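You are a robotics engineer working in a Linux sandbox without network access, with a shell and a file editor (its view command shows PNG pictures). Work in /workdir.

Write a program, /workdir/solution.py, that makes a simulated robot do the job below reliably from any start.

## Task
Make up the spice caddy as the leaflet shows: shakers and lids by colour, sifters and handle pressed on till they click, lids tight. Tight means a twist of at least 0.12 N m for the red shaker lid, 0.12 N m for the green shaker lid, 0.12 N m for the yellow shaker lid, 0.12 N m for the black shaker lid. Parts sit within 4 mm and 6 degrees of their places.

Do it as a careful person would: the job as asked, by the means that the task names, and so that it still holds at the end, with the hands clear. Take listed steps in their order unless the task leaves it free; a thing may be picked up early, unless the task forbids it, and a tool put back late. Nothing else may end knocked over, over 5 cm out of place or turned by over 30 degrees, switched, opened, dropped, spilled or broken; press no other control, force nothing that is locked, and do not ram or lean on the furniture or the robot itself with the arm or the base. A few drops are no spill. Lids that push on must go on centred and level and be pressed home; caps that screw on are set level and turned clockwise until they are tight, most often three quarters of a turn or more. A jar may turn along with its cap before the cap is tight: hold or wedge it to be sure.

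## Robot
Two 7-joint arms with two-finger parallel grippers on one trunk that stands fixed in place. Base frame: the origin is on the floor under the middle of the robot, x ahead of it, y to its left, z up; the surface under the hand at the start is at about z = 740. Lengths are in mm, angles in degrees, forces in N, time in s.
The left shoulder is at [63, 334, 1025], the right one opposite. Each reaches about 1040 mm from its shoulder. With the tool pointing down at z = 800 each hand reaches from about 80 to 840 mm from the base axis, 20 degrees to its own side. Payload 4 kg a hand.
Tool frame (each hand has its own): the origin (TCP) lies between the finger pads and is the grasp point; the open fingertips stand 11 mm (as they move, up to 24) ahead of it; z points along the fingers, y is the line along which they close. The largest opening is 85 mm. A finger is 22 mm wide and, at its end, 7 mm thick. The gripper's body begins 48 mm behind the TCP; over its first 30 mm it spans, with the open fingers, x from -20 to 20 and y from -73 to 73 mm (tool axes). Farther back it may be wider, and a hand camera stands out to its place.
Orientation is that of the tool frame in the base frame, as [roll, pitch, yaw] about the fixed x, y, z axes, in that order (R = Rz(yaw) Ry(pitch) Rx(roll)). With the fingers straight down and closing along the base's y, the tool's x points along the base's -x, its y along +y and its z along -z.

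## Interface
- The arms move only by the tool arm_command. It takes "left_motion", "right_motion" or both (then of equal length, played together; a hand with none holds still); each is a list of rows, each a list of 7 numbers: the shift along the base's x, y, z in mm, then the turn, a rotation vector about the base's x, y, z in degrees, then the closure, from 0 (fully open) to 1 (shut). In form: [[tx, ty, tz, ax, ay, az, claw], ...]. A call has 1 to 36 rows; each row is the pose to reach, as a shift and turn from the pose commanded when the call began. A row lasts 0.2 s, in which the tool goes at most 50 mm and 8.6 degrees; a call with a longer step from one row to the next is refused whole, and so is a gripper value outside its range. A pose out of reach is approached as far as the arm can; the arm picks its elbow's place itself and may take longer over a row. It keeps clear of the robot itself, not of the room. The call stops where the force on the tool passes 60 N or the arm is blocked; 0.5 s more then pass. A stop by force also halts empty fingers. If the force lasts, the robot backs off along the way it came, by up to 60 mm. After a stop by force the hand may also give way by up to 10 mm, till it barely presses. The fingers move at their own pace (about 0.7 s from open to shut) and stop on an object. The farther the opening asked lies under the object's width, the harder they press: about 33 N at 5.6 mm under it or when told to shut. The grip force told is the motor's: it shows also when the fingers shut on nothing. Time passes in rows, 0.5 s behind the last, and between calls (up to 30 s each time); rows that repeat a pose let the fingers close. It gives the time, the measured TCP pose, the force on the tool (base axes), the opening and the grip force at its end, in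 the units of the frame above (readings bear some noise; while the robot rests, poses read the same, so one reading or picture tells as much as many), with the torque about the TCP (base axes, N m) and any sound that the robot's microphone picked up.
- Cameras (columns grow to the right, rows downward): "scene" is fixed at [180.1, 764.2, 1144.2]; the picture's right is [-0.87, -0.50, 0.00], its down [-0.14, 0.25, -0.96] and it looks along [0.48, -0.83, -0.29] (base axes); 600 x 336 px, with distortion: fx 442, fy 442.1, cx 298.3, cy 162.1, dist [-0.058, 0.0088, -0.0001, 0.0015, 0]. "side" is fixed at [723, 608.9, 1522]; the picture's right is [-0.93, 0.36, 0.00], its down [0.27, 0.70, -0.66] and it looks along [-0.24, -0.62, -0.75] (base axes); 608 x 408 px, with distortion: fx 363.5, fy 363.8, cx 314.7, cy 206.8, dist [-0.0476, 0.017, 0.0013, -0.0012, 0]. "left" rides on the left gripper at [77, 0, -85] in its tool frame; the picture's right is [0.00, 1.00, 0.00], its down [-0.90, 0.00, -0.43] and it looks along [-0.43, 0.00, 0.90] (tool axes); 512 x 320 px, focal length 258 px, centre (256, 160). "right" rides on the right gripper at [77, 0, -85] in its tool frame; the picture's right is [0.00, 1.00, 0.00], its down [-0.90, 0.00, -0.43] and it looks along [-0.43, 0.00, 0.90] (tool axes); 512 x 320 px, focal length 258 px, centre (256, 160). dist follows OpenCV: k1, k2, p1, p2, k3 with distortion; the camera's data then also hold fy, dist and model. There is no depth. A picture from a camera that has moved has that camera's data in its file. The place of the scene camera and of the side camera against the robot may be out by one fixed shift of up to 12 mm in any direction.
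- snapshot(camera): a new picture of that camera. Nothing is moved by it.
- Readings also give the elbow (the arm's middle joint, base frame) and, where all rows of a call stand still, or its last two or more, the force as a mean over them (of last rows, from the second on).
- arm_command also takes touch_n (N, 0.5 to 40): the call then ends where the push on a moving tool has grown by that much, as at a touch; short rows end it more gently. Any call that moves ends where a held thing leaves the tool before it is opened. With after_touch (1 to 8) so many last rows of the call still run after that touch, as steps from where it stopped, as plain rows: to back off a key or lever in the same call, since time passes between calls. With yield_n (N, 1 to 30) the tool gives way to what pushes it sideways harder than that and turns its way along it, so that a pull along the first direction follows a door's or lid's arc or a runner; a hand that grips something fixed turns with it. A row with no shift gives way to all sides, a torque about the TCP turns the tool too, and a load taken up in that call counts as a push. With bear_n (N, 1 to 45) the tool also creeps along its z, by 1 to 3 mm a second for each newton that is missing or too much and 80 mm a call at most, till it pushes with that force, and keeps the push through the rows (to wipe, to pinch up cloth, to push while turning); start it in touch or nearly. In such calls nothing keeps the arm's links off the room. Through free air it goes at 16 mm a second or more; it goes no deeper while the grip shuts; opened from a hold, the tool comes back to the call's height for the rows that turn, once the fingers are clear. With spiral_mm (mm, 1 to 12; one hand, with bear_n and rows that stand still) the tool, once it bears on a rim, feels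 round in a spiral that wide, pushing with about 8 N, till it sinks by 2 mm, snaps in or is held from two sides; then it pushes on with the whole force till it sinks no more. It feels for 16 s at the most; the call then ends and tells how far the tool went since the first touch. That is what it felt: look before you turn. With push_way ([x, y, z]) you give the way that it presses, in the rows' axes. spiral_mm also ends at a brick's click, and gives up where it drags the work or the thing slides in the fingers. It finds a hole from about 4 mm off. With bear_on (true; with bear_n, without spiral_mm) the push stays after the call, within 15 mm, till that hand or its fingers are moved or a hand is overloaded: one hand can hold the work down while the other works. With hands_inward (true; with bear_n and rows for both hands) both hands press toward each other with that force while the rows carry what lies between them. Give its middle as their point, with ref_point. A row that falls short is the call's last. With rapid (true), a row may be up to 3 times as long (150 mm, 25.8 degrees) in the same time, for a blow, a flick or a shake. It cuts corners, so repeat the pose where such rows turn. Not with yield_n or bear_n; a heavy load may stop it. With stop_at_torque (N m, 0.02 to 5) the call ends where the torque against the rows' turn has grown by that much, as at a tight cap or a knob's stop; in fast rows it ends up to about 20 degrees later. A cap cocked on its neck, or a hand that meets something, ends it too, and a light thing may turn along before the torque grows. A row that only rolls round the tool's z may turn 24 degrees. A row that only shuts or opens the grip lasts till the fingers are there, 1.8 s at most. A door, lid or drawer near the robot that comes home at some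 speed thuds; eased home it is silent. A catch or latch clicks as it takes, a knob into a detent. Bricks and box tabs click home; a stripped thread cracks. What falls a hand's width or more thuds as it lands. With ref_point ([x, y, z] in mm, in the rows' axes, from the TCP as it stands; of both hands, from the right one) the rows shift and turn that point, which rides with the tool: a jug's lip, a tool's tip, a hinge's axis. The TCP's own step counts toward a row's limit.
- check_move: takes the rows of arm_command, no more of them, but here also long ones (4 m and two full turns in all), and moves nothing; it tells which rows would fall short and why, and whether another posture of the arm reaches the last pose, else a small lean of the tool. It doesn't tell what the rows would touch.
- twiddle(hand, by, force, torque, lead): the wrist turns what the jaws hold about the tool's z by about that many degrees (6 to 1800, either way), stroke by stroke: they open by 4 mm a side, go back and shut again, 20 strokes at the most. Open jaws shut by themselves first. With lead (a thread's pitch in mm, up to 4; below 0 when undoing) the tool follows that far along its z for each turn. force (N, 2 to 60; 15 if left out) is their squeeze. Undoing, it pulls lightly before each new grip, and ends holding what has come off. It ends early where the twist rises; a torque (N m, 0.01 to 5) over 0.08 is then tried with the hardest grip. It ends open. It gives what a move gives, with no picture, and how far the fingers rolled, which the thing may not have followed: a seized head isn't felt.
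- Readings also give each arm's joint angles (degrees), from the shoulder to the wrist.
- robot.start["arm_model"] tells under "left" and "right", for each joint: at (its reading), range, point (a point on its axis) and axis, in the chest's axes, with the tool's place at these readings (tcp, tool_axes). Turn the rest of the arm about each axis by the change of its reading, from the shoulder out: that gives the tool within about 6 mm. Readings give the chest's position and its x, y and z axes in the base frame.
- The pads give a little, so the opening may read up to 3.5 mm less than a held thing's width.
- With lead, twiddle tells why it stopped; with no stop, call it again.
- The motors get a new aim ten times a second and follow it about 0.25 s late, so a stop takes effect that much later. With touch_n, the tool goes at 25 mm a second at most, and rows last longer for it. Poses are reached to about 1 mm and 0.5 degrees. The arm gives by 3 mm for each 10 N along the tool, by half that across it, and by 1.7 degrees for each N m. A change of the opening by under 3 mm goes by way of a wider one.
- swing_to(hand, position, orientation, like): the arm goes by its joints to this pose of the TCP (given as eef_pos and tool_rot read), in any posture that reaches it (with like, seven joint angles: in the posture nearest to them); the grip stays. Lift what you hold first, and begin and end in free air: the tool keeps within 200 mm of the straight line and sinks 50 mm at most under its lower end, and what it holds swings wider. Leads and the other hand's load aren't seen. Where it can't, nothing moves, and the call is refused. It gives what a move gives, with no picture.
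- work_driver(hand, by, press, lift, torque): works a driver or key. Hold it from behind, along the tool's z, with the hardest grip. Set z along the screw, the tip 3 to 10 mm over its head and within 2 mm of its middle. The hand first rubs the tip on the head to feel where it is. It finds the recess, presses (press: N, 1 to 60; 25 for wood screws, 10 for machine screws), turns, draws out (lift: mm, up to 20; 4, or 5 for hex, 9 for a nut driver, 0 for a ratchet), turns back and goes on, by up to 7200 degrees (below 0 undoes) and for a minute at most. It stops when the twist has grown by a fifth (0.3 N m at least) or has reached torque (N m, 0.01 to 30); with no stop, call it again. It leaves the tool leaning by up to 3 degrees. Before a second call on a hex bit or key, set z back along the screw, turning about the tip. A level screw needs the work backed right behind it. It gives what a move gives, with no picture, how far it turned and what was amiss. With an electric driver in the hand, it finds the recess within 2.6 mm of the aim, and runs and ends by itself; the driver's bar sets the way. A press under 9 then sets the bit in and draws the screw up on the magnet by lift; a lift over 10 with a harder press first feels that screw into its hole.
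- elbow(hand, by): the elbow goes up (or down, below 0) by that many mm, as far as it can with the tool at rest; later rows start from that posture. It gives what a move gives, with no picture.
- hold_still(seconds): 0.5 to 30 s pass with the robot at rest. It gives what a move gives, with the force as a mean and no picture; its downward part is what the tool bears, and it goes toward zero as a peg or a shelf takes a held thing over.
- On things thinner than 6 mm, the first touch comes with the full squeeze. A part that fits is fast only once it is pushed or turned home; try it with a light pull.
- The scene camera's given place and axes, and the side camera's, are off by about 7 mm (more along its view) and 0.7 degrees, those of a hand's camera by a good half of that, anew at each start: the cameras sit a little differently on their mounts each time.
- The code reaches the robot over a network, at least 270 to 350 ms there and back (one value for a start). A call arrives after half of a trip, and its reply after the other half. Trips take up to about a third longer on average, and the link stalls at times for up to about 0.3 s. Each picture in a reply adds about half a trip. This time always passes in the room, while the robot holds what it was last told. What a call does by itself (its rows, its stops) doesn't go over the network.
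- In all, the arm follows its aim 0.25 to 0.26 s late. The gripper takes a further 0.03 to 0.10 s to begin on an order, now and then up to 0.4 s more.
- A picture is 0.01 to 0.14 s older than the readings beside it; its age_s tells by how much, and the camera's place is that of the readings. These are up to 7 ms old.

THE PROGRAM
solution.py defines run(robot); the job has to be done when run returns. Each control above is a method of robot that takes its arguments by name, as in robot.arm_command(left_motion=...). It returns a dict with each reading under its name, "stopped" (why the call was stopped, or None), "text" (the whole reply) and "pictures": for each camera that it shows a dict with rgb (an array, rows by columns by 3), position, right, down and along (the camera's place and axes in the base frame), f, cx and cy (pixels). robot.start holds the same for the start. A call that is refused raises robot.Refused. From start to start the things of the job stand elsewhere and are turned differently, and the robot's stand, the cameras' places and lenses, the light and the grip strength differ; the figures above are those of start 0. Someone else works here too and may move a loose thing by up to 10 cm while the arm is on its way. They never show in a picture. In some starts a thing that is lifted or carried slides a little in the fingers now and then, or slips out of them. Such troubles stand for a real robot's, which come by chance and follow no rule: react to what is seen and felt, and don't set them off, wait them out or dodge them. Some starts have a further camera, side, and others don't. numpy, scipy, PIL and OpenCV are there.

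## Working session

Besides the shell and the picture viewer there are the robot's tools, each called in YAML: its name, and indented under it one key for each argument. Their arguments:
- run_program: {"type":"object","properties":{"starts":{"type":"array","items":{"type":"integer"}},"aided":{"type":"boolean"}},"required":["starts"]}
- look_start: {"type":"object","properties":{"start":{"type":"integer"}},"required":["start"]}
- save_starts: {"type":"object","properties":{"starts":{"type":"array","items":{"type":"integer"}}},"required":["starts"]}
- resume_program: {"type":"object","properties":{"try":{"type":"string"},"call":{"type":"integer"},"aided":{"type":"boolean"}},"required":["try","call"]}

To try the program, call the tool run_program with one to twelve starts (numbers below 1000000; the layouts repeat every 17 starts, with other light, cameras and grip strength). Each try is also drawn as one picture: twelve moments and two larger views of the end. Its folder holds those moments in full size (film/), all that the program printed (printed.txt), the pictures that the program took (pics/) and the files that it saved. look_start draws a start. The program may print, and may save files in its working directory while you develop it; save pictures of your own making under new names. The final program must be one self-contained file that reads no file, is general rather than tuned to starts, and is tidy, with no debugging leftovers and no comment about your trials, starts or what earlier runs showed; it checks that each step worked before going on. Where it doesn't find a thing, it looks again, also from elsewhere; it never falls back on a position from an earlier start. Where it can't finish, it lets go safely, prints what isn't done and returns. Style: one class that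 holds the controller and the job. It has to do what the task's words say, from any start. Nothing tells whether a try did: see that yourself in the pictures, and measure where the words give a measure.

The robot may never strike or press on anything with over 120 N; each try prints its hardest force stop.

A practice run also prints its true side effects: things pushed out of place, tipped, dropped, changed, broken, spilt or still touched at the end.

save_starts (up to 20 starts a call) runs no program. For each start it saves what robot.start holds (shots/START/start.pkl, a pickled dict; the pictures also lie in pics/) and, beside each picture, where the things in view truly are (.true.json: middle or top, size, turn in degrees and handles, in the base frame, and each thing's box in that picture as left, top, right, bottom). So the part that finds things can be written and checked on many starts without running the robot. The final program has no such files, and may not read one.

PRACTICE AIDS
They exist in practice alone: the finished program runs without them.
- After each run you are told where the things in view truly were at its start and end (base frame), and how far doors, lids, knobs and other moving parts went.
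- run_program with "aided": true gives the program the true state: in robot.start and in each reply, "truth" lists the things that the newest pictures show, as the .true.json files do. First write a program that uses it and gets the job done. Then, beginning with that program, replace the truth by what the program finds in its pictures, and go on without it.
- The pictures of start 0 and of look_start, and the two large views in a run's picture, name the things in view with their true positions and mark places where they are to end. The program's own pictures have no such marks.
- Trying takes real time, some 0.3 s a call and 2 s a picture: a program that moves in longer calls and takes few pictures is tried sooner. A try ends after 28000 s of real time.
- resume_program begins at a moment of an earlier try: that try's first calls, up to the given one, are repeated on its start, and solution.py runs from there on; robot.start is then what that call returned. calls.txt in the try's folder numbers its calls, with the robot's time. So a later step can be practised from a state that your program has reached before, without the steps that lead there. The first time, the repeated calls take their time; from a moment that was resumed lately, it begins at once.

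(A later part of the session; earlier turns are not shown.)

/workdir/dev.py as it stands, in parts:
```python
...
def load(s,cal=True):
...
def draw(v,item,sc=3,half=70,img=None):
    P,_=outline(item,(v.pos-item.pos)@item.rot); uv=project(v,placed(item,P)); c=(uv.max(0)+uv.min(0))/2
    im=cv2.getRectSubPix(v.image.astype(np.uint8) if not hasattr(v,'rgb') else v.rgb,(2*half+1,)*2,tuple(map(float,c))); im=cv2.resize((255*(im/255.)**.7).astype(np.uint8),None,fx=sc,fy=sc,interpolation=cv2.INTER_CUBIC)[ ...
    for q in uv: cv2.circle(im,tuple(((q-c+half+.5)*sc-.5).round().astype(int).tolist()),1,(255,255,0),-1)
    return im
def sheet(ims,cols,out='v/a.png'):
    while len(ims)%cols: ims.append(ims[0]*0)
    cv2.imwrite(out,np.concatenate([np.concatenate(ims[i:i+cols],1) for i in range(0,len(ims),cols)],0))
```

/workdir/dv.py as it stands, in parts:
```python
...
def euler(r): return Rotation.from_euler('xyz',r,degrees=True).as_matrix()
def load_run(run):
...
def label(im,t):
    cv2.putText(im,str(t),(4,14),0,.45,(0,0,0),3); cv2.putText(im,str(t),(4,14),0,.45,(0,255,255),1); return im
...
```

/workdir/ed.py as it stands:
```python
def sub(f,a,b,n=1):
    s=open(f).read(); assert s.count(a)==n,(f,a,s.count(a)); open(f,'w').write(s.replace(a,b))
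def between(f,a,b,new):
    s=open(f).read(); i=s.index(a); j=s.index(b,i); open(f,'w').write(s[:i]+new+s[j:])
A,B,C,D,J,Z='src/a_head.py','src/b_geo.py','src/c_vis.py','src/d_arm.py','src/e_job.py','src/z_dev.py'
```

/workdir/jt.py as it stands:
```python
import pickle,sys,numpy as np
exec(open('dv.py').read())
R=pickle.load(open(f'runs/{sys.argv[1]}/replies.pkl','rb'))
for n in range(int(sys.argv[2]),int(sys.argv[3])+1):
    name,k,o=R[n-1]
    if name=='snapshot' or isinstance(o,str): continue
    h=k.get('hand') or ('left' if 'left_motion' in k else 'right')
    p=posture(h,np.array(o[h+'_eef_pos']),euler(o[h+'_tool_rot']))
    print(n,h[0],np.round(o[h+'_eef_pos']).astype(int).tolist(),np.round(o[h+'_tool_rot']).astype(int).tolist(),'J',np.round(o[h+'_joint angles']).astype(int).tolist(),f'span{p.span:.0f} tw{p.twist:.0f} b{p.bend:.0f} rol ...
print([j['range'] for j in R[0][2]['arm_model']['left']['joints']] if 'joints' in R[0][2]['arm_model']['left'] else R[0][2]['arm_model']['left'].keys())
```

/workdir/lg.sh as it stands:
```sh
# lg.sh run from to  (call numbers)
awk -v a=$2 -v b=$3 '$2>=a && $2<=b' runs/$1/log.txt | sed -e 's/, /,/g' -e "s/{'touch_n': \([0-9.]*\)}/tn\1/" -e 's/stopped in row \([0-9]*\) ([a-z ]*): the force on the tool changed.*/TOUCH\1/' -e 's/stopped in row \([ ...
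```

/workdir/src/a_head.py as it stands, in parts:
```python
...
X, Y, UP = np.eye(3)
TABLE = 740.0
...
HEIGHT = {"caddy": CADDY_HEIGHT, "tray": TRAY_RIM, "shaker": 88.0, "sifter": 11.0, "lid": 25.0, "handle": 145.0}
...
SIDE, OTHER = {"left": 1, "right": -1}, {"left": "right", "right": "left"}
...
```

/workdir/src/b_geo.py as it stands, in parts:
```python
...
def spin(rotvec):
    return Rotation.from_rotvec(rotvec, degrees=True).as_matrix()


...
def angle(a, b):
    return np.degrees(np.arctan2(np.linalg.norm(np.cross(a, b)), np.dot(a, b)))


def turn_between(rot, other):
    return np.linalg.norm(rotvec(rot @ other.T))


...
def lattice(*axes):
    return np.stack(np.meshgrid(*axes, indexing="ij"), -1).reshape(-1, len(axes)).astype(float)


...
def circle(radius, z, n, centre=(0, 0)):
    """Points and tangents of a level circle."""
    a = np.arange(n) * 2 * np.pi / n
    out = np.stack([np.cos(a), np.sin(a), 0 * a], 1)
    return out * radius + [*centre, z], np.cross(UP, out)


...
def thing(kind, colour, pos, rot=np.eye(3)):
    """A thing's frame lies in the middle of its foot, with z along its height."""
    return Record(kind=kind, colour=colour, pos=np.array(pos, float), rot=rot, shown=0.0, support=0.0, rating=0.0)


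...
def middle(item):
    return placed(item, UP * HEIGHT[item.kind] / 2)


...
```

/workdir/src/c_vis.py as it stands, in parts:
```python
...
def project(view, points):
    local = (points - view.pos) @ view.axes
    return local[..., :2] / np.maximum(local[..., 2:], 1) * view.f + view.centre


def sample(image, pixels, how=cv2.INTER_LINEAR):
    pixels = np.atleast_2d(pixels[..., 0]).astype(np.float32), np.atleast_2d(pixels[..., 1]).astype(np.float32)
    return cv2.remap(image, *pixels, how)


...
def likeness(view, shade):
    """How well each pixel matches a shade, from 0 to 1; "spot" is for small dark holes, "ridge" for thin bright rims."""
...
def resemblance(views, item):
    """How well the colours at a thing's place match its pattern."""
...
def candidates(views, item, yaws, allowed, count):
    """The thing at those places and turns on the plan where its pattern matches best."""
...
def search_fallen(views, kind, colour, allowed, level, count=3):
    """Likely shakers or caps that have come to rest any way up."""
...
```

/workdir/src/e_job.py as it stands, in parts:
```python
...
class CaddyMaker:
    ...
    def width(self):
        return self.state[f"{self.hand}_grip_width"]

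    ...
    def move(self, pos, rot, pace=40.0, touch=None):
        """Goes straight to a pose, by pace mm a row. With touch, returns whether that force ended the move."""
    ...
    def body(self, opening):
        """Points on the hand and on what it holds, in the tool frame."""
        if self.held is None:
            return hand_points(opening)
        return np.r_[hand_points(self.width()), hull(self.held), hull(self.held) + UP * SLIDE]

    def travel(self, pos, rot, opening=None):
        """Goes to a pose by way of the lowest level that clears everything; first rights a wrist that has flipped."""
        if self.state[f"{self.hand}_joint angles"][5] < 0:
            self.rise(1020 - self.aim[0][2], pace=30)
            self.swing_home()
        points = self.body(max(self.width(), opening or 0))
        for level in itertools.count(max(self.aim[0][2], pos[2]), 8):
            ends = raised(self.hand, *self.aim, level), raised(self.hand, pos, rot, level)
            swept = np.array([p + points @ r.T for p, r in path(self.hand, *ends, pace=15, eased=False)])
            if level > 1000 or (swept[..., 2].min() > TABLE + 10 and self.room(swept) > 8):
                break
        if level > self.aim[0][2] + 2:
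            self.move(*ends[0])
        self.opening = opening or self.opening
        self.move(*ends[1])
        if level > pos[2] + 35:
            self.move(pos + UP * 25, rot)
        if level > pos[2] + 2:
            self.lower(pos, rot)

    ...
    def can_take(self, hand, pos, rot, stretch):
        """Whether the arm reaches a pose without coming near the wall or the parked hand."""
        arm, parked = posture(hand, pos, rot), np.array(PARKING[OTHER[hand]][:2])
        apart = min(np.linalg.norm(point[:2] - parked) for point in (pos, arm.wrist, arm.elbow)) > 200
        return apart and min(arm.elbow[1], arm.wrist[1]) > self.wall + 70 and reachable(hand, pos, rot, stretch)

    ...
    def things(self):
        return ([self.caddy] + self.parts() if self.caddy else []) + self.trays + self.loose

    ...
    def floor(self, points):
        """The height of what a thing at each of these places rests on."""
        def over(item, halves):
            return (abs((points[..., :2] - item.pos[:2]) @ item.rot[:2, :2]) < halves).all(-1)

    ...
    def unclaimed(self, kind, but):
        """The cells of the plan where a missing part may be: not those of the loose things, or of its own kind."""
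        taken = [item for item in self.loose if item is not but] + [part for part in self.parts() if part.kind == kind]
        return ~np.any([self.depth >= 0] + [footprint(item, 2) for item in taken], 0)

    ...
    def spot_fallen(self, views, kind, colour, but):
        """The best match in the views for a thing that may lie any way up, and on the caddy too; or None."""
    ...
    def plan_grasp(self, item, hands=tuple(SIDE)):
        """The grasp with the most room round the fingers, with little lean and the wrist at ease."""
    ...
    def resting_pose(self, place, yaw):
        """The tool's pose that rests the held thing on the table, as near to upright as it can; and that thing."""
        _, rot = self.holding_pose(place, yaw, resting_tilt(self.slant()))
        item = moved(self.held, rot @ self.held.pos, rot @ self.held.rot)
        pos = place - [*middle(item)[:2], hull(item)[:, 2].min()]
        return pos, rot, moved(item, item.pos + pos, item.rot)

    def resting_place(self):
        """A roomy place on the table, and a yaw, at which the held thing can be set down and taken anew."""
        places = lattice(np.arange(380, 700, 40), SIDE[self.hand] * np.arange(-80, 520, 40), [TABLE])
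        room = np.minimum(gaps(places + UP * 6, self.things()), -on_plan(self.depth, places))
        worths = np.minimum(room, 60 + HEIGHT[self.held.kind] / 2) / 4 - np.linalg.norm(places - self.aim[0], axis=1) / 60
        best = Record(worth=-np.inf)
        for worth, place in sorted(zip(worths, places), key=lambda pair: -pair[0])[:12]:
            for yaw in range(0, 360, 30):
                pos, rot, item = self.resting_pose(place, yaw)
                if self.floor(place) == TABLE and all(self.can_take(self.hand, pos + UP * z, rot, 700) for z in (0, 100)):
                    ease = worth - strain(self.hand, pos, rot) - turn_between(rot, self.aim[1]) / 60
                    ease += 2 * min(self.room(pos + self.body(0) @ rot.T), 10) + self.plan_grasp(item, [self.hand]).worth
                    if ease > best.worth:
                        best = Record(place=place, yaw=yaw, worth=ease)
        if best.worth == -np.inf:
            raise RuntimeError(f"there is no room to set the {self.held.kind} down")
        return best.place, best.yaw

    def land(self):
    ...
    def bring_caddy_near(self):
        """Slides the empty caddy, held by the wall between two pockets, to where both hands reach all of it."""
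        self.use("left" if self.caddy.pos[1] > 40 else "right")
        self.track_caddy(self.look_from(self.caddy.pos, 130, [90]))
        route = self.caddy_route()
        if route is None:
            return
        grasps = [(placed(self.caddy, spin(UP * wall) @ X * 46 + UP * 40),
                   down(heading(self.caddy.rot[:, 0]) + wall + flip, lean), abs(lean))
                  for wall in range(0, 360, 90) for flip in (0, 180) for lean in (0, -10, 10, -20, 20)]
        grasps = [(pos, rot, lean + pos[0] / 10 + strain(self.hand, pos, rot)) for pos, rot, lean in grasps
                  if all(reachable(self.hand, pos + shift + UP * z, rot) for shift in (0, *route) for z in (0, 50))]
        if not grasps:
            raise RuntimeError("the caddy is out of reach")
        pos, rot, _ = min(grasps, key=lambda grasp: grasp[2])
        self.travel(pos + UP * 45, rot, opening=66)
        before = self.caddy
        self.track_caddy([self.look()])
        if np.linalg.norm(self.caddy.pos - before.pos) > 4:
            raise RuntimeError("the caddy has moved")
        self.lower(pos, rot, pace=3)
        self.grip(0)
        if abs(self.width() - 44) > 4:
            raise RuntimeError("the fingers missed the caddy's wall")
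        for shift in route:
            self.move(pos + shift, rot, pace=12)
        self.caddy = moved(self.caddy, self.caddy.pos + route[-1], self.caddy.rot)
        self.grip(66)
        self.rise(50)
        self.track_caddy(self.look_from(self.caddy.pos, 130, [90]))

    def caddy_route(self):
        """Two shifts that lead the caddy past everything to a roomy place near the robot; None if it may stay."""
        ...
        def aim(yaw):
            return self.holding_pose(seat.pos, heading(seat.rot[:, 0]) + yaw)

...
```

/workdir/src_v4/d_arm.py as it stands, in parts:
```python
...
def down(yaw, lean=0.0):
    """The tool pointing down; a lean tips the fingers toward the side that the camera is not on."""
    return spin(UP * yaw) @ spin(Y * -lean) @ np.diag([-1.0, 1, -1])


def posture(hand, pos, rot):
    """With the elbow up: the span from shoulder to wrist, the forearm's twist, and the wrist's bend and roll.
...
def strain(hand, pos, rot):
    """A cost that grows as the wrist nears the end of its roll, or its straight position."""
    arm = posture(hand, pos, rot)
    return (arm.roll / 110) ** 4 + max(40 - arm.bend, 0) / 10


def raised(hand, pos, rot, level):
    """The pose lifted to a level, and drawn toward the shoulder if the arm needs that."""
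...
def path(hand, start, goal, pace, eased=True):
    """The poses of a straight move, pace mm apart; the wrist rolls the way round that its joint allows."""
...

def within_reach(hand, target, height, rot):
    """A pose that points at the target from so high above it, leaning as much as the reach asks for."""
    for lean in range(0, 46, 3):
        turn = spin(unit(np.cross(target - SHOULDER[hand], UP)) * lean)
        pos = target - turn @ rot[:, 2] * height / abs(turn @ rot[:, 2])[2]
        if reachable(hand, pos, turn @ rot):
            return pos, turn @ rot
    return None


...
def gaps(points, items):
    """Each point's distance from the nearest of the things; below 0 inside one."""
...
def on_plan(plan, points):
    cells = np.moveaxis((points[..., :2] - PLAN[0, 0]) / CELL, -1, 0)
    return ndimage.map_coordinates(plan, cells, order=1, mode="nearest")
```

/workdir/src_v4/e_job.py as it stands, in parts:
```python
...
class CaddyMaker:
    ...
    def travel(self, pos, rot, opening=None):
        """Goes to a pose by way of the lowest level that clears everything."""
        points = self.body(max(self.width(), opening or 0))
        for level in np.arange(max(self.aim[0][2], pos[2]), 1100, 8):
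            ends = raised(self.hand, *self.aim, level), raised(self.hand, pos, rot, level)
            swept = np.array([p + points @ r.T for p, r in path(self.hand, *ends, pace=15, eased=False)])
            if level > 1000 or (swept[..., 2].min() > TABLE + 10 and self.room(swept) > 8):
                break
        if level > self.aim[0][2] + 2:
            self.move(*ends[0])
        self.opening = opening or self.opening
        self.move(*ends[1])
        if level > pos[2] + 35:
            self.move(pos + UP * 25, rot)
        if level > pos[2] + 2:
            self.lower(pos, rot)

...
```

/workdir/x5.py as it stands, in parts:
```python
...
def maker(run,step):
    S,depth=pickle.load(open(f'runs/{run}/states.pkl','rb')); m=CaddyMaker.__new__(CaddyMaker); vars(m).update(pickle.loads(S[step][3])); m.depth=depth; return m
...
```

run_program:
  starts: [68,71,73,83]
  aided: true

```text
start 68: the program ran to its end; ended at 446 s after 171 calls; force stops 0; side effects: sifter is still touched; picture: runs/016_start68/film.png
truly, at the start (base frame, mm): spice caddy middle [655.0, -46.0, 757.0], turned -85.0 degrees; paprika shaker middle [687.0, 126.0, 788.0], turned -116.0 degrees; oregano shaker middle [604.0, 231.0, 788.0], turned -91.0 degrees; garlic shaker middle [507.0, 224.0, 784.0], turned 86.0 degrees; pepper shaker middle [713.0, 365.0, 784.0], turned -168.0 degrees; white sifter middle [467.0, -159.0, 745.0], turned 53.0 degrees; red shaker lid middle [685.0, -352.0, 756.0], turned 90.0 degrees; white sifter middle [504.0, -276.0, 745.0], turned 70.0 degrees; green shaker lid middle [685.0, -232.0, 756.0], turned 90.0 degrees; white sifter middle [600.0, -350.0, 749.0], turned 90.0 degrees; yellow shaker lid middle [685.0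, -412.0, 756.0], turned 90.0 degrees; white sifter middle [600.0, -410.0, 749.0], turned 90.0 degrees; black shaker lid middle [685.0, -292.0, 756.0], turned 90.0 degrees; caddy handle middle [645.0, -465.0, 819.0], turned 90.0 degrees; lid tray middle [645.0, -350.0, 754.0], turned -90.0 degrees; shaker tray middle [654.0, 186.0, 746.0], turned -87.0 degrees
truly, at the end (base frame, mm): spice caddy middle [400.0, -6.0, 757.0], turned -85.0 degrees; paprika shaker middle [351.0, 35.0, 792.0], turned -175.0 degrees; oregano shaker middle [604.0, 231.0, 788.0], turned -91.0 degrees; garlic shaker middle [507.0, 224.0, 784.0], turned 86.0 degrees; pepper shaker middle [713.0, 365.0, 784.0], turned -168.0 degrees; white sifter middle [467.0, -159.0, 745.0], turned 53.0 degrees; red shaker lid middle [685.0, -352.0, 756.0], turned 90.0 degrees; white sifter middle [504.0, -276.0, 745.0], turned 70.0 degrees; green shaker lid middle [685.0, -232.0, 756.0], turned 90.0 degrees; white sifter middle [622.0, -122.0, 1000.0], turned -104.0 degrees; yellow shaker lid middle [685.0, -412.0, 756.0], turned 90.0 degrees; white sifter middle [600.0, -410.0, 749.0], turned 90.0 degrees; black shaker lid middle [685.0, -292.0, 756.0], turned 90.0 degrees; caddy handle middle [645.0, -465.0, 819.0], turned 90.0 degrees; caddy leaflet middle [888.0, -118.0, 873.0], turned -88.0 degrees; lid tray middle [645.0, -350.0, 754.0], turned -90.0 degrees
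setback in install sifter red (it found no way there; nothing moved)
setback in install sifter red (it found no way there; nothing moved)
setback in install sifter red (it found no way there; nothing moved)
setback in install sifter red (it found no way there; nothing moved)
setback in install sifter red (it found no way there; nothing moved)
setback in install sifter red (it found no way there; nothing moved)
not done: install sifter red
not done: install sifter green
not done: install sifter yellow
not done: install sifter black
not done: install lid red
not done: install lid green
not done: install lid yellow
not done: install lid black
not done: install handle
not done: inspect
fitted 1 t 445.6 calls 172 real 541

start 71: the program ran to its end; ended at 610 s after 250 calls; force stops 0; side effects: none; picture: runs/016_start71/film.png
truly, at the start (base frame, mm): spice caddy middle [705.0, 5.0, 757.0], turned -74.0 degrees; paprika shaker middle [761.0, 204.0, 788.0], turned -84.0 degrees; oregano shaker middle [660.0, 294.0, 788.0], turned -91.0 degrees; garlic shaker middle [663.0, 215.0, 788.0], turned -105.0 degrees; pepper shaker middle [767.0, 277.0, 788.0], turned -145.0 degrees; white sifter middle [530.0, -165.0, 745.0], turned -108.0 degrees; red shaker lid middle [735.0, -302.0, 756.0], turned 90.0 degrees; white sifter middle [672.0, -209.0, 749.0], turned -91.0 degrees; green shaker lid middle [735.0, -182.0, 756.0], turned 90.0 degrees; white sifter middle [650.0, -300.0, 749.0], turned 90.0 degrees; yellow shaker lid middle [735.0, -362.0, 756.0], turned 90.0 degrees; white sifter middle [569.0, -354.0, 745.0], turned -5.0 degrees; black shaker lid middle [735.0, -242.0, 756.0], turned 90.0 degrees; caddy handle middle [708.0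, -443.0, 757.0], turned 93.0 degrees; shaker tray middle [711.0, 249.0, 746.0], turned -87.0 degrees; lid tray middle [695.0, -300.0, 754.0], turned -90.0 degrees
truly, at the end (base frame, mm): spice caddy middle [529.0, -4.0, 757.0], turned -74.0 degrees; paprika shaker middle [472.0, 28.0, 792.0], turned -75.0 degrees; oregano shaker middle [660.0, 294.0, 788.0], turned -91.0 degrees; garlic shaker middle [663.0, 215.0, 788.0], turned -105.0 degrees; pepper shaker middle [767.0, 277.0, 788.0], turned -145.0 degrees; white sifter middle [530.0, -165.0, 745.0], turned -108.0 degrees; red shaker lid middle [735.0, -302.0, 756.0], turned 90.0 degrees; white sifter middle [672.0, -209.0, 749.0], turned -91.0 degrees; green shaker lid middle [735.0, -182.0, 756.0], turned 90.0 degrees; white sifter middle [650.0, -300.0, 749.0], turned 90.0 degrees; yellow shaker lid middle [735.0, -362.0, 756.0], turned 90.0 degrees; white sifter middle [504.0, -247.0, 745.0], turned 74.0 degrees; black shaker lid middle [735.0, -242.0, 756.0], turned 90.0 degrees; caddy handle middle [708.0, -443.0, 757.0], turned 93.0 degrees; lid tray middle [695.0, -300.0, 754.0], turned -90.0 degrees; teal t-shirt middle [964.0, -474.0, 776.0], its own corners (two of the hem, then the upper outer ends) [[1043.0, -469.0, 745.0], [971.0, -478.0, 745.0], [915.0, -376.0, 745.0], [1019.0, -551.0, 745.0]], the middle of its top edge [880.0, -451.0, 749.0], 20% lying open
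hook the right hand stopped in row 13 (right hand): the arm was blocked (upper arm on something outside); the commanded pose is now the measured one
setback in install sifter red (the sifter is not to be seen)
setback in install sifter red (the sifter is not to be seen)
setback in install sifter red (the sifter is not to be seen)
setback in install sifter red (the sifter is not to be seen)
setback in install sifter red (the sifter is not to be seen)
setback in install sifter red (the sifter is not to be seen)
not done: install sifter red
not done: install sifter green
not done: install sifter yellow
not done: install sifter black
not done: install lid red
not done: install lid green
not done: install lid yellow
not done: install lid black
not done: install handle
not done: inspect
fitted 1 t 609.4 calls 251 real 744

start 73: the program ran to its end; ended at 693 s after 273 calls; force stops 0; side effects: none; picture: runs/016_start73/film.png
truly, at the start (base frame, mm): spice caddy middle [690.0, 122.0, 757.0], turned 72.0 degrees; paprika shaker middle [770.0, 346.0, 788.0], turned -76.0 degrees; oregano shaker middle [532.0, 429.0, 784.0], turned 26.0 degrees; garlic shaker middle [553.0, 334.0, 784.0], turned -49.0 degrees; pepper shaker middle [750.0, 438.0, 788.0], turned -132.0 degrees; white sifter middle [573.0, -34.0, 745.0], turned -23.0 degrees; red shaker lid middle [732.0, -194.0, 756.0], turned 90.0 degrees; white sifter middle [671.0, -114.0, 749.0], turned -159.0 degrees; green shaker lid middle [732.0, -74.0, 756.0], turned 90.0 degrees; white sifter middle [546.0, -163.0, 745.0], turned 98.0 degrees; yellow shaker lid middle [732.0, -254.0, 756.0], turned 90.0 degrees; white sifter middle [571.0, -262.0, 745.0], turned -150.0 degrees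; black shaker lid middle [732.0, -134.0, 756.0], turned 90.0 degrees; caddy handle middle [692.0, -307.0, 819.0], turned 90.0 degrees; lid tray middle [692.0, -192.0, 754.0], turned -90.0 degrees
truly, at the end (base frame, mm): spice caddy middle [451.0, 112.0, 757.0], turned 72.0 degrees; paprika shaker middle [480.0, 54.0, 792.0], turned 72.0 degrees; oregano shaker middle [532.0, 429.0, 784.0], turned 26.0 degrees; garlic shaker middle [553.0, 334.0, 784.0], turned -49.0 degrees; pepper shaker middle [750.0, 438.0, 788.0], turned -132.0 degrees; white sifter middle [658.0, 42.0, 759.0], turned -30.0 degrees; red shaker lid middle [732.0, -194.0, 756.0], turned 90.0 degrees; white sifter middle [671.0, -114.0, 749.0], turned -159.0 degrees; green shaker lid middle [732.0, -74.0, 756.0], turned 90.0 degrees; white sifter middle [546.0, -163.0, 745.0], turned 98.0 degrees; yellow shaker lid middle [732.0, -254.0, 756.0], turned 90.0 degrees; white sifter middle [571.0, -262.0, 745.0], turned -150.0 degrees; black shaker lid middle [732.0, -134.0, 756.0], turned 90.0 degrees; caddy handle middle [692.0, -307.0, 819.0], turned 90.0 degrees; lid tray middle [692.0, -192.0, 754.0], turned -90.0 degrees; shaker tray middle [722.0, 374.0, 746.0], turned -96.0 degrees
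hook the sifter is not to be seen
setback in install sifter red (the sifter is not to be seen)
setback in install sifter red (the sifter is not to be seen)
setback in install sifter red (the sifter is not to be seen)
setback in install sifter red (the sifter is not to be seen)
setback in install sifter red (the sifter is not to be seen)
setback in install sifter red (the sifter is not to be seen)
not done: install sifter red
not done: install sifter green
not done: install sifter yellow
not done: install sifter black
not done: install lid red
not done: install lid green
not done: install lid yellow
not done: install lid black
not done: install handle
not done: inspect
fitted 1 t 692.7 calls 274 real 846

start 83: the program ran to its end; ended at 436 s after 190 calls; force stops 0; side effects: sifter is still touched; picture: runs/016_start83/film.png
truly, at the start (base frame, mm): spice caddy middle [604.0, 10.0, 757.0], turned -99.0 degrees; paprika shaker middle [640.0, 207.0, 788.0], turned 56.0 degrees; oregano shaker middle [473.0, 248.0, 784.0], turned -35.0 degrees; garlic shaker middle [555.0, 209.0, 788.0], turned -89.0 degrees; pepper shaker middle [655.0, 322.0, 788.0], turned -63.0 degrees; white sifter middle [550.0, -180.0, 749.0], turned 90.0 degrees; red shaker lid middle [635.0, -302.0, 756.0], turned 90.0 degrees; white sifter middle [550.0, -240.0, 749.0], turned 90.0 degrees; green shaker lid middle [663.0, -225.0, 756.0], turned -96.0 degrees; white sifter middle [550.0, -300.0, 749.0], turned 90.0 degrees; yellow shaker lid middle [658.0, -389.0, 756.0], turned -120.0 degrees; white sifter middle [561.0, -355.0, 749.0], turned -99.0 degrees; black shaker lid middle [756.0, -243.0, 752.0], turned -46.0 degrees; caddy handle middle [595.0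, -415.0, 819.0], turned 90.0 degrees; lid tray middle [595.0, -300.0, 754.0], turned -90.0 degrees; shaker tray middle [604.0, 256.0, 746.0], turned -91.0 degrees
truly, at the end (base frame, mm): spice caddy middle [535.0, 10.0, 757.0], turned -99.0 degrees; paprika shaker middle [498.0, 63.0, 792.0], turned 81.0 degrees; oregano shaker middle [473.0, 248.0, 784.0], turned -35.0 degrees; garlic shaker middle [555.0, 209.0, 788.0], turned -89.0 degrees; pepper shaker middle [655.0, 322.0, 788.0], turned -63.0 degrees; white sifter middle [550.0, -180.0, 749.0], turned 90.0 degrees; red shaker lid middle [635.0, -302.0, 756.0], turned 90.0 degrees; white sifter middle [548.0, -238.0, 777.0], turned 89.0 degrees; green shaker lid middle [663.0, -225.0, 756.0], turned -96.0 degrees; white sifter middle [550.0, -300.0, 749.0], turned 90.0 degrees; yellow shaker lid middle [658.0, -389.0, 756.0], turned -120.0 degrees; white sifter middle [561.0, -355.0, 749.0], turned -99.0 degrees; black shaker lid middle [756.0, -243.0, 752.0], turned -46.0 degrees; caddy handle middle [595.0, -415.0, 819.0], turned 90.0 degrees; lid tray middle [595.0, -300.0, 754.0], turned -90.0 degrees; shaker tray middle [604.0, 256.0, 746.0], turned -91.0 degrees
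hook there is no room to set the sifter down
setback in install sifter red (there is no room to set the sifter down)
setback in install sifter red (there is no room to set the sifter down)
setback in install sifter red (there is no room to set the sifter down)
setback in install sifter red (there is no room to set the sifter down)
setback in install sifter red (there is no room to set the sifter down)
setback in install sifter red (there is no room to set the sifter down)
not done: install sifter red
not done: install sifter green
not done: install sifter yellow
not done: install sifter black
not done: install lid red
not done: install lid green
not done: install lid yellow
not done: install lid black
not done: install handle
not done: inspect
fitted 1 t 435.0 calls 191 real 507
```

```bash
cd /workdir; for s in 68 71 73 83; do echo "== $s"; awk '/-- step 3/{on=1} on' runs/016_start$s/log.txt | awk '/plan sifter|settle sifter/{go=1} go' | sed -e 's/, /,/g' -e 's/\.0\([],]\)/\1/g' -e 's/arm_c //' -e 's/stopped in row.*force on the tool changed.*/TOUCH/' -e 's/^ *[0-9]* //' | grep -v "settle caddy\|== install" | grep -v "^[0-9]* [lr] .* w 85" | cut -c1-150 | head -42 | grep "plan\|sifter\|!!\|REFUSED\|TOUCH\|swing\|block\|short"; done
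```

```text
== 68
102 settle sifter None [599.9,-349.9,754.7] z[0,-0.012,-1] y-16.0 s0.60 r0.31 ERR[-0.1,-0,0.2] tilt 179/0 d [0.4,-0.4,-0.3] -16.0
105 settle sifter None [599.8,-351.2,754.8] z[-0,-0.019,-1] y-32.0 s0.78 r0.42 ERR[-0.2,-1.4,0.3] tilt 179/0 d [-0.1,-1.3,0.1] -16.0
106 plan sifter [604.2,-333.2,768.8] yaw -104 lean 48 open 56.0 room 7.6 worth -20.4 True
108 in_hand sifter None [598.4,-353,783.4] z[-0.001,-0.019,-1] y75.8 s0.72 r0.18 ERR[-0.6,-1.1,-0] tilt 179/0 tool [-3,-0,24] d [-0.2,-0,-0] [0,0,-0]
112 in_hand sifter None [622.3,-124.5,789.7] z[-0.499,0.867,0.003] y-38.9 s0.66 r0.37 ERR[-0.4,0.3,-2.3] tilt 90/91 tool [-3,-0.3,25.8] d [-0,-0.3,1.8
115 r [630.9,-138.2,778.2] [-180,-43,120] F [0,-0,1] w 36.5 {'touch_n': 3} TOUCH
120 settle sifter None [625.2,-123.9,758.9] z[-0.474,0.88,0.031] y-59.1 s0.90 r0.48 ERR[-0.4,1,0] tilt 88/93 d [2.3,1.2,0.1] -1.6
123 settle sifter None [624.9,-124.2,759.1] z[-0.462,0.886,0.04] y-60.4 s0.90 r0.51 ERR[-0.6,0.7,0.3] tilt 88/93 d [-0.3,-0.3,0.3] -0.8
124 plan sifter [615.3,-105.4,768.2] yaw -242 lean 40 open 56.0 room 9.0 worth -1.8 True
126 in_hand sifter None [625.3,-124.5,785.6] z[-0.475,0.879,0.029] y118.4 s0.92 r0.51 ERR[-0.4,0.4,-2.3] tilt 88/92 tool [8.7,-0,22.5] d [-1,-0,1.9] [
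130 in_hand sifter None [620.5,-120.8,771.3] z[0,0.002,1] y90.1 s0.81 r0.59 ERR[0.5,3.2,-0.2] tilt 0/180 tool [8.8,-0.1,22.5] d [0.1,-0.1,0] [-0,0,0]
133 r [619.5,-131.1,763.2] [-180,48,-90] F [0,1,0] w 37.8 {'touch_n': 3} TOUCH
135 == find_again sifter
149 refound sifter None [619.6,-123,751] z[0,-0,-1] y179.6 s0.89 r0.71 ERR[-0.4,0,0.5] tilt 180/180
149 -- step 7 install sifter red after call 148
== 71
104 settle sifter None [568.6,-353.9,751.1] z[0.019,-0.022,-1] y8.0 s0.47 r0.26 ERR[-0.3,-0,0.6] tilt 178/0 d [-0.3,-0.4,0.1] 8.0
107 settle sifter None [570.5,-355.8,750.9] z[0.021,-0.028,-0.999] y0.0 s0.67 r0.30 ERR[1.6,-2,0.4] tilt 178/0 d [1.9,-2,-0.2] -8.0
108 plan sifter [557.3,-340.9,764.7] yaw -49 lean 48 open 56.0 room 6.5 worth -22.4 True
110 in_hand sifter None [570.1,-355.6,778.9] z[0.023,-0.024,-0.999] y131.2 s0.46 r0.08 ERR[1.2,-1.8,0.4] tilt 178/0 tool [-3.1,0,23.8] d [-0.3,0,-0] [
112 r [554.5,-332.9,827.5] [176,-30,123] F [0,-0,0] w 37.9  stopped in row 13 (right hand): the arm was blocked (upper arm on something outside); the 
112 !! the right hand stopped in row 13 (right hand): the arm was blocked (upper arm on something outside); the comma
112 -- step 7 install sifter red after call 111
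115 in_hand sifter None [542.3,-285.5,796.1] z[-0.501,0.864,0.039] y-61.7 s0.76 r0.44 ERR[0.5,-0.7,2.3] tilt 88/92 tool [-0.6,0.1,20.5] d [2.5,0,-3.3]
118 r [549,-296.3,777.5] [180,-42,120] F [0,1,0] w 37.9 {'touch_n': 3} TOUCH
123 settle sifter None [543.2,-283.6,759.2] z[-0.512,0.859,-0.011] y139.5 s0.68 r0.36 ERR[0.4,0.1,0.1] tilt 91/90 d [0.7,1.2,0.4] 0.7
126 settle sifter None [542.5,-283.8,759.7] z[-0.501,0.866,0.006] y-92.7 s0.58 r0.33 ERR[-0.2,0,0.8] tilt 90/90 d [-0.7,-0.2,0.6] -0.8
127 plan sifter [532.5,-265.6,768.2] yaw -239 lean 40 open 56.0 room 9.0 worth -3.6 True
129 in_hand sifter None [543.4,-283.9,788] z[-0.513,0.858,0.006] y109.4 s0.74 r0.42 ERR[-0.4,-0.2,0.1] tilt 90/90 tool [11.2,-0.1,19.2] d [0.2,-0.1,0]
133 in_hand sifter None [496.3,-233.4,771.1] z[-0.004,0.002,1] y120.1 s0.73 r0.46 ERR[-3.8,6.6,-1.4] tilt 0/179 tool [6.9,-0.1,26.1] d [-4.3,0,6.9] [0
136 r [507.2,-253.3,763.4] [-180,49,-60] F [0,-0,0] w 37.7 {'touch_n': 3} TOUCH
== 73
101 settle sifter None [571.7,-33.4,751.2] z[0.016,0,-1] y8.0 s0.52 r0.24 ERR[-1.3,0.6,0.7] tilt 179/0 d [-2.1,0.2,0.2] 8.0
107 settle sifter None [573.2,-34,751.3] z[0.012,-0.002,-1] y-8.0 s0.60 r0.32 ERR[0.3,-0,0.8] tilt 179/0 d [1.6,-0.6,0.1] -16.0
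108 plan sifter [571.7,-33.4,765.1] yaw -179 lean 0 open 56.0 room 9.3 worth -30.5 True
110 in_hand sifter None [572.9,-35,779.8] z[0.014,0.002,-1] y1.1 s0.48 r0.25 ERR[0.9,-1,0.3] tilt 179/0 tool [1.2,0.5,13.8] d [-0.1,0.5,-0] [0,-0,0]
114 in_hand sifter None [619.9,40.7,784] z[0.001,-0.005,-1] y0.1 s0.49 r0.25 ERR[-0.1,-0.4,0.5] tilt 180/1 tool [1.2,0.5,13.8] d [-0,0,-0] [0,-0,-0]
117 l [618.9,40,765.3] [180,1,0] F [-0,-0,1] w 37.5 {'touch_n': 3} TOUCH
122 settle sifter None [618.5,40.2,751] z[0.013,0.001,-1] y4.1 s0.49 r0.23 ERR[-1.4,0.3,0.5] tilt 179/0 d [-1.4,0.7,-0] 4.0
126 settle sifter None [619.9,39.3,750.7] z[-0.004,-0.012,-1] y-12.0 s0.60 r0.29 ERR[-0.1,-0.7,0.2] tilt 179/0 d [1.3,-0.9,-0.3] -16.1
127 plan sifter [628.7,52.8,766] yaw -129 lean 40 open 56.0 room 9.3 worth -20.5 True
129 in_hand sifter None [618.9,39.4,779.8] z[-0,-0.015,-1] y50.5 s0.63 r0.24 ERR[-0.1,-0.7,0.3] tilt 179/0 tool [-2.6,0.4,21.6] d [-0.3,0.4,-0] [0,0,-
133 in_hand sifter None [657.4,35.1,790.3] z[0.502,0.865,-0.001] y121.4 s0.54 r0.25 ERR[0.2,-0.1,-0.7] tilt 90/91 tool [-2.6,0.4,21.6] d [-0,-0,0] [0,
136 l [648.8,22.7,774.2] [180,-51,60] F [-0,-0,1] w 37.5 {'touch_n': 3} TOUCH
== 83
104 settle sifter None [549.6,-239.7,755.1] z[-0.004,-0.012,-1] y12.0 s0.57 r0.31 ERR[-0.4,0.2,0.6] tilt 179/0 d [-0.3,-0.1,0.1] 12.0
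108 settle sifter None [549.4,-241.1,755] z[-0.007,-0.025,-1] y-4.0 s0.63 r0.33 ERR[-0.6,-1.3,0.5] tilt 179/0 d [-0.2,-1.4,-0] -16.0
109 plan sifter [554.4,-224.4,769.7] yaw -107 lean 40 open 56.0 room 8.8 worth -20.3 True
111 in_hand sifter None [548.9,-240.7,781.8] z[-0.004,-0.026,-1] y72.8 s0.62 r0.29 ERR[-0.1,-1.8,0.3] tilt 179/0 tool [-3.6,0.2,23.2] d [0.1,0.2,0] [0
111 !! there is no room to set the sifter down
111 -- step 7 install sifter red after call 110
111 !! there is no room to set the sifter down
113 r [555,-224.3,770.4] [180,40,73] F [0,-0,0] w 37.2 {'touch_n': 3} TOUCH
118 settle sifter None [549.8,-239.6,755] z[-0.001,-0.028,-1] y80.8 s0.59 r0.27 ERR[-0.2,0.2,0.5] tilt 178/0 d [-0.2,1.7,-0.5] 8.0
121 settle sifter None [549.7,-241.2,754.9] z[-0.007,-0.03,-1] y60.8 s0.60 r0.30 ERR[-0.3,-1.4,0.4] tilt 178/0 d [-0.1,-1.6,-0.1] -19.9
122 plan sifter [554.5,-224.3,770] yaw -108 lean 40 open 56.0 room 8.7 worth -20.6 True
124 in_hand sifter None [549.3,-241.3,783.9] z[-0.006,-0.03,-1] y72.4 s0.52 r0.22 ERR[-0.7,-1.5,0.4] tilt 178/0 tool [-4,0.1,22.3] d [-0.3,0.1,-0] [0,
124 !! there is no room to set the sifter down
124 !! there is no room to set the sifter down
126 r [555,-224.2,769.2] [180,40,72] F [0,0,1] w 38.1 {'touch_n': 3} TOUCH
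131 settle sifter None [550.1,-239.2,755.2] z[-0.008,-0.03,-1] y84.3 s0.54 r0.24 ERR[0,-0.4,0.7] tilt 178/0 d [0.2,1.7,-0.3] 11.9
134 settle sifter None [549.9,-240.4,755] z[-0.009,-0.031,-0.999] y80.3 s0.62 r0.31 ERR[-0.2,-1.5,0.5] tilt 178/0 d [-0.2,-1.2,-0.3] -4.0
```

```bash
cd /workdir && python3 jt.py 016_start68 149 172 | head -22; sh lg.sh 016_start68 158 168 150 | grep -v " r \["; echo; python3 jt.py 016_start71 108 113; sh lg.sh 016_start71 136 150 120 | grep -v " [lr] \["; sh lg.sh 016_start73 136 150 120 | grep -v " [lr] \["; python3 jt.py 016_start83 109 111
cat > x12.py <<'EOF'
from x5 import *
ims=[]
for run,a,b in (('016_start71',138,150),('016_start73',138,150)):
    V,R=load_run(run); ks=[k for k in V if a<=k<=b][:4]
    for k in ks:
        v=V[k]; c={'016_start71':(504,-247,745),'016_start73':(658,42,759)}[run]
        ims.append(label(draw(v,thing('sifter',None,c),sc=3,half=45,dots=False),f'{k} '+str([u['tilt'] for u in v.truth if 'sifter' in u['name'] and np.linalg.norm(np.array(u['centre'])-c)<20])))
sheet(ims,4)
EOF
python3 x12.py
```

```text
150 r [611, -138, 921] [180, 48, -118] J [-6, 36, -7, 105, -72, 40, -58] span456 tw75 b44 roll56 
151 r [607, -139, 810] [180, 48, -118] J [-10, 49, -11, 108, -89, 34, -32] span441 tw93 b42 roll33 
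152 r [616, -139, 787] [180, 48, -118] J [-9, 53, -11, 106, -91, 34, -30] span450 tw94 b42 roll30 
154 r [613, -107, 788] [179, 48, 126] J [60, 64, 30, 78, -153, -51, -116] span578 tw55 b64 roll-47 
155 r [613, -107, 779] [179, 48, 127] J [60, 65, 30, 78, -153, -51, -117] span579 tw55 b63 roll-46 
156 r [611, -108, 766] [179, 48, 127] J [60, 66, 30, 78, -153, -50, -118] span578 tw56 b62 roll-45 
158 r [611, -108, 766] [179, 48, 127] J [60, 66, 30, 78, -153, -50, -118] span578 tw56 b62 roll-45 
159 r [612, -108, 794] [179, 48, 127] J [60, 63, 30, 78, -152, -51, -116] span577 tw55 b64 roll-47 
161 r [611, -108, 1020] [179, 48, 126] J [60, 44, 31, 70, -151, -72, -99] span610 tw48 b81 roll-69 
163 r [612, -108, 1019] [179, 48, 127] J [60, 44, 31, 69, -151, -72, -99] span610 tw48 b81 roll-70 
165 r [612, -108, 1021] [179, 48, 127] J [60, 44, 31, 69, -151, -72, -99] span611 tw48 b81 roll-70 
167 r [612, -108, 1021] [179, 48, 127] J [60, 44, 31, 69, -151, -72, -99] span611 tw48 b81 roll-70 
169 r [612, -109, 1020] [179, 48, 127] J [60, 44, 31, 70, -151, -72, -99] span610 tw48 b81 roll-70 
171 r [612, -109, 1020] [179, 48, 127] J [60, 44, 31, 70, -151, -72, -99] span610 tw48 b81 roll-70 
dict_keys(['at', 'range', 'point', 'axis', 'slides', 'tcp', 'tool_axes'])
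423 158 plan sifter [609.8,-108.3,765] yaw -53 lean 48 open 56.0 room 9.5 worth -20.6 True
425 160 in_hand sifter None [623.1,-122,779] z[0.015,-0.003,-1] y127.3 s0.83 r0.25 ERR[1.2,-1,0.5] tilt 179/180 tool [-1.3,0.1,23.3] d [-0.4,0.1,0] [0
425 160 == set_down
430 162 REFUSED swing_to it found no way there; nothing moved
430 162 == set_down
433 164 REFUSED swing_to it found no way there; nothing moved
433 164 == set_down
436 166 REFUSED swing_to it found no way there; nothing moved
436 166 == set_down
439 168 REFUSED swing_to it found no way there; nothing moved
439 168 == set_down

108 r [558, -340, 765] [-180, 48, 131] J [17, 53, -12, 118, 99, 55, 14] span387 tw98 b46 roll-12 
109 r [557, -341, 792] [180, 48, 131] J [16, 49, -13, 119, 96, 55, 18] span382 tw94 b46 roll-17 
111 r [557, -340, 818] [180, 48, 131] J [15, 45, -14, 119, 93, 55, 23] span382 tw91 b46 roll-22 
112 r [554, -333, 828] [176, -30, 123] J [-39, 64, -54, 75, 21, 73, 114] span583 tw24 b74 roll-148 
113 r [551, -296, 828] [180, -44, 120] J [-36, 72, -56, 65, 14, 83, 114] span617 tw30 b88 roll-145 
dict_keys(['at', 'range', 'point', 'axis', 'slides', 'tcp', 'tool_axes'])
353 141 settle sifter None [505.4,-245.8,740.1] z[-0.004,0.002,1] y120.1 s0.35 r0.00 ERR[1.4,1.2,0.6] tilt 0/180 d [5.7,
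353 141 == find_again sifter
374 138 == find_again sifter
109 r [555, -224, 770] [180, 40, 73] J [29, 65, 2, 64, 25, 82, 35] span628 tw27 b83 roll-33 
110 r [554, -224, 797] [180, 40, 73] J [29, 62, 2, 64, 25, 85, 36] span627 tw27 b85 roll-34 
dict_keys(['at', 'range', 'point', 'axis', 'slides', 'tcp', 'tool_axes'])
```

View /workdir/v/a.png

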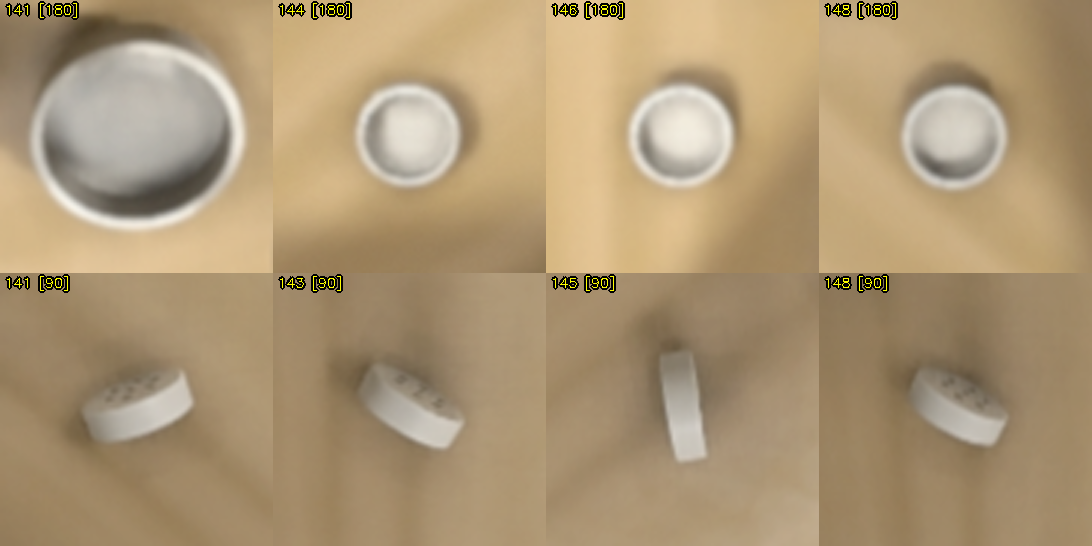

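```bash
cd /workdir && cat > x13.py <<'EOF'
from x5 import *
for f in sorted(glob.glob('runs/01[2456]_*/replies.pkl')):
    run=f.split('/')[1]; R=pickle.load(open(f,'rb')); last={}; m=maker(run,3)
    for i,(n,k,o) in enumerate(R):
        if n=='snapshot' or isinstance(o,str): continue
        if n=='arm_command':
            h='left' if 'left_motion' in k else 'right'; p0,r0=np.array(last[h+'_eef_pos']),euler(last[h+'_tool_rot'])
            rows=np.array(k[h+'_motion'])
            if np.linalg.norm(rows[-1,3:6])>15 and last[h+'_joint angles'][5]>0:
                A=[posture(h,p0+r[:3],spin(r[3:6])@r0) for r in rows]
                b=min(a.bend for a in A); tw=max(a.twist-a.bend for a in A); w=min(a.elbow[1] for a in A)-m.wall; B=max(a.bend for a in A)
                bad='FLIP' if o[h+'_joint angles'][5]<0 else 'BLOCK' if 'blocked' in o['text'] else 'SHORT' if 'short by' in o['text'] else ''
                if b<24 or tw>62 or w<70 or bad: print(run,i+1,h[0],f'minbend {b:.0f} maxbend {B:.0f} tw-b {tw:.0f} wall {w:.0f} lean {angle(-r0[:,2],UP):.0f}>{angle(-(spin(rows[-1,3:6])@r0)[:,2],UP):.0f}',bad)
        last=o
EOF
python3 x13.py | awk '{c[$1]++; if(c[$1]<=4 || $NF ~ /[A-Z]/) print}' | cut -c1-100 | head -70
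```

```text
014_start91 354 r minbend 13 maxbend 74 tw-b 65 wall 143 lean 40>49 
014_start91 418 r minbend 23 maxbend 57 tw-b 14 wall 172 lean 48>41 
014_start91 436 r minbend 14 maxbend 75 tw-b 64 wall 147 lean 40>50 
015_start76 310 l minbend 6 maxbend 71 tw-b 163 wall 448 lean 40>51 FLIP
015_start81 153 l minbend 23 maxbend 61 tw-b 13 wall 627 lean 40>50 
015_start89 412 l minbend 11 maxbend 65 tw-b 60 wall 557 lean 40>51 
016_start68 154 r minbend 6 maxbend 64 tw-b 152 wall 146 lean 48>48 FLIP
016_start71 112 r minbend 24 maxbend 90 tw-b 48 wall 84 lean 48>44 BLOCK
```

```bash
cd /workdir && python3 - <<'EOF'
from ed import *
between(J,'''        """Goes to a pose by way of the lowest level''','''        if level > pos[2] + 35:''','''        """Goes to a pose by way of the lowest level that clears everything."""
        points = self.body(max(self.width(), opening or 0))
        for level in itertools.count(max(self.aim[0][2], pos[2]), 8):
            stops = route(self.hand, self.aim, (pos, rot), level)
            swept = np.array([p + points @ r.T for leg in zip(stops, stops[1:])
                              for p, r in path(self.hand, *leg, pace=15, eased=False)])
            if level > 1000 or (swept[..., 2].min() > TABLE + 10 and self.room(swept) > 8):
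                break
        if level > self.aim[0][2] + 2:
            self.move(*stops[0])
        self.opening = opening or self.opening
        for stop in stops[1:]:
            self.move(*stop)
''')
sub(D,'''def within_reach(''','''def route(hand, start, goal, level):
    """The stops of a travel at a level. Between two steep leans the tool points down, lest the wrist flip over."""
    start, goal = raised(hand, *start, level), raised(hand, *goal, level)
    before, after = start[1][:, 2], goal[1][:, 2]
    if min(angle(before, -UP), angle(after, -UP), angle(before, after)) > 25:
        return start, raised(hand, (start[0] + goal[0]) / 2, down(90 * SIDE[hand]), level), goal
    return start, goal


def within_reach(''')
sub(J,'''        route = self.caddy_route()
        if route is None:''','''        shifts = self.caddy_route()
        if shifts is None:''')
sub(J,'for shift in (0, *route)','for shift in (0, *shifts)')
sub(J,'for shift in route:','for shift in shifts:')
sub(J,'self.caddy.pos + route[-1]','self.caddy.pos + shifts[-1]')
between(J,'''        places = lattice(np.arange(380, 700, 40)''','''        if best.worth == -np.inf:
            raise RuntimeError(f"there is no room''','''        places = lattice(np.arange(380, 700, 40), SIDE[self.hand] * np.arange(-80, 520, 40), [TABLE])
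        room = np.minimum(gaps(places + UP * 6, self.things()), -on_plan(self.depth, places))
        worths = np.minimum(room, 60 + HEIGHT[self.held.kind] / 2) / 4 - np.linalg.norm(places - self.aim[0], axis=1) / 60
        worths -= np.maximum(self.wall + 300 - places[:, 1], 0) / 10
        best = Record(worth=-np.inf)
        for rank, (worth, place) in enumerate(sorted(zip(worths, places), key=lambda pair: -pair[0])):
            if rank >= 12 and best.worth > -np.inf:
                break
            for yaw in range(0, 360, 30):
                pos, rot, item = self.resting_pose(place, yaw)
                if self.floor(place) == TABLE and all(self.can_take(self.hand, pos + UP * z, rot, 700) for z in (0, 100)):
                    ease = worth - strain(self.hand, pos, rot) - turn_between(rot, self.aim[1]) / 60
                    ease += 2 * min(self.room(pos + self.body(0) @ rot.T), 10) + self.plan_grasp(item, [self.hand]).worth
                    if ease > best.worth:
                        best = Record(place=place, yaw=yaw, worth=ease)
''')
EOF
cat > x14.py <<'EOF'
from x5 import *
for run,ns,c in (('016_start71',(144,146,148),(504,-247,745)),('016_start73',(141,143,145),(658,42,759)),('016_start68',(137,139,141),(620,-123,745))):
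    V,R=load_run(run); vs=[V[k] for k in V if ns[0]<=k<=ns[-1]]; m=maker(run,4); m.loose=[t for t in m.loose if np.linalg.norm(t.pos[:2]-c[:2])>30]
    cells=m.unclaimed('sifter',None); print(run,len(vs),'allowed',on_plan(cells,np.array([c],float)))
    inv = thing('sifter', None, (0, 0, 755), spin(Y * 180))
    for g in candidates(vs,inv,[0],cells,3): print(' cand',middle(g).round(),round(resemblance(vs,g),2))
    for f in search_fallen(vs,'sifter',None,cells,740): print(' found',(middle(f)-c).round(1),f.rot[:,2].round(2),round(f.support,2),round(f.rating,2),f.shown)
    f=m.spot_fallen(vs,'sifter',None,None); print(f and (middle(f),f.rating))
    for shade in ('steel','white','ridge'): print(shade,[round(float(sample(likeness(v,shade),project(v,np.array(c,float)+circle(18 if shade=='ridge' else 4,5,12)[0])).mean()),2) for v in vs],end=' ')
    print([sample(v.tones,project(v,np.array([c],float)+UP*5)).ravel().round(2) for v in vs])
EOF
python3 x14.py
```

```text
016_start71 3 allowed [ True]
 cand [ 504. -246.  750.] 0.48
 cand [ 628. -438.  750.] 0.3
 cand [ 616. -158.  750.] 0.29
 found [-0.  -0.1  0.5] [ 0. -0. -1.] 0.59 0.41 3.0
 found [ 121.7 -195.1   12.5] [-0.07  0.72 -0.69] 0.59 0.33 2.6600985221674875
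 found [123.2  96.6  20.3] [-0.    0.98  0.18] 0.61 0.27 2.0
None
steel [0.68, 0.66, 0.74] white [0.5, 0.42, 0.68] ridge [0.61, 0.57, 0.58] [array([-0.2 , -0.35,  0.86], dtype=float32), array([-0.2 , -0.35,  0.93], dtype=float32), array([-0.2 , -0.35,  0.76], dtype=float32)]
016_start73 3 allowed [ True]
 cand [766. -50. 750.] 0.31
 cand [616. -50. 750.] 0.32
 cand [ 692. -108.  750.] 0.24
 found [119.7 -98.1  -2.6] [-0.9  -0.01 -0.44] 0.61 0.37 1.5471698113207548
 found [-55.3 -95.2  -0.4] [ 1.   -0.02  0.  ] 0.46 0.2 1.8630136986301369
 found [  42.7 -160.9   -0.5] [-0.99  0.14  0.  ] 0.23 0.08 1.0
None
steel [0.63, 0.64, 0.78] white [0.4, 0.32, 0.42] ridge [0.1, 0.11, 0.04] [array([-0.15, -0.27,  0.31], dtype=float32), array([-0.15, -0.27,  0.22], dtype=float32), array([-0.15, -0.26,  0.22], dtype=float32)]
016_start68 2 allowed [ True]
 cand [ 618. -122.  750.] 0.6
 cand [800.  72. 750.] 0.37
 cand [ 718. -208.  750.] 0.32
 found [-0.4 -0.1  1.3] [ 0.05 -0.14 -0.99] 0.95 0.75 2.0
 found [187.6 203.4  12.6] [-0.46  0.88  0.12] 0.68 0.34 0.5773195876288659
 found [ 99.5 -91.9  13.8] [-1.    0.02  0.  ] 0.53 0.31 2.0
(array([ 619.5682553 , -123.10127404,  748.18240284]), np.float32(0.75260913))
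steel [0.9, 0.9] white [0.97, 0.91] ridge [0.88, 0.89] [array([-0.2 , -0.31,  0.51], dtype=float32), array([-0.19, -0.32,  0.47], dtype=float32)]
```

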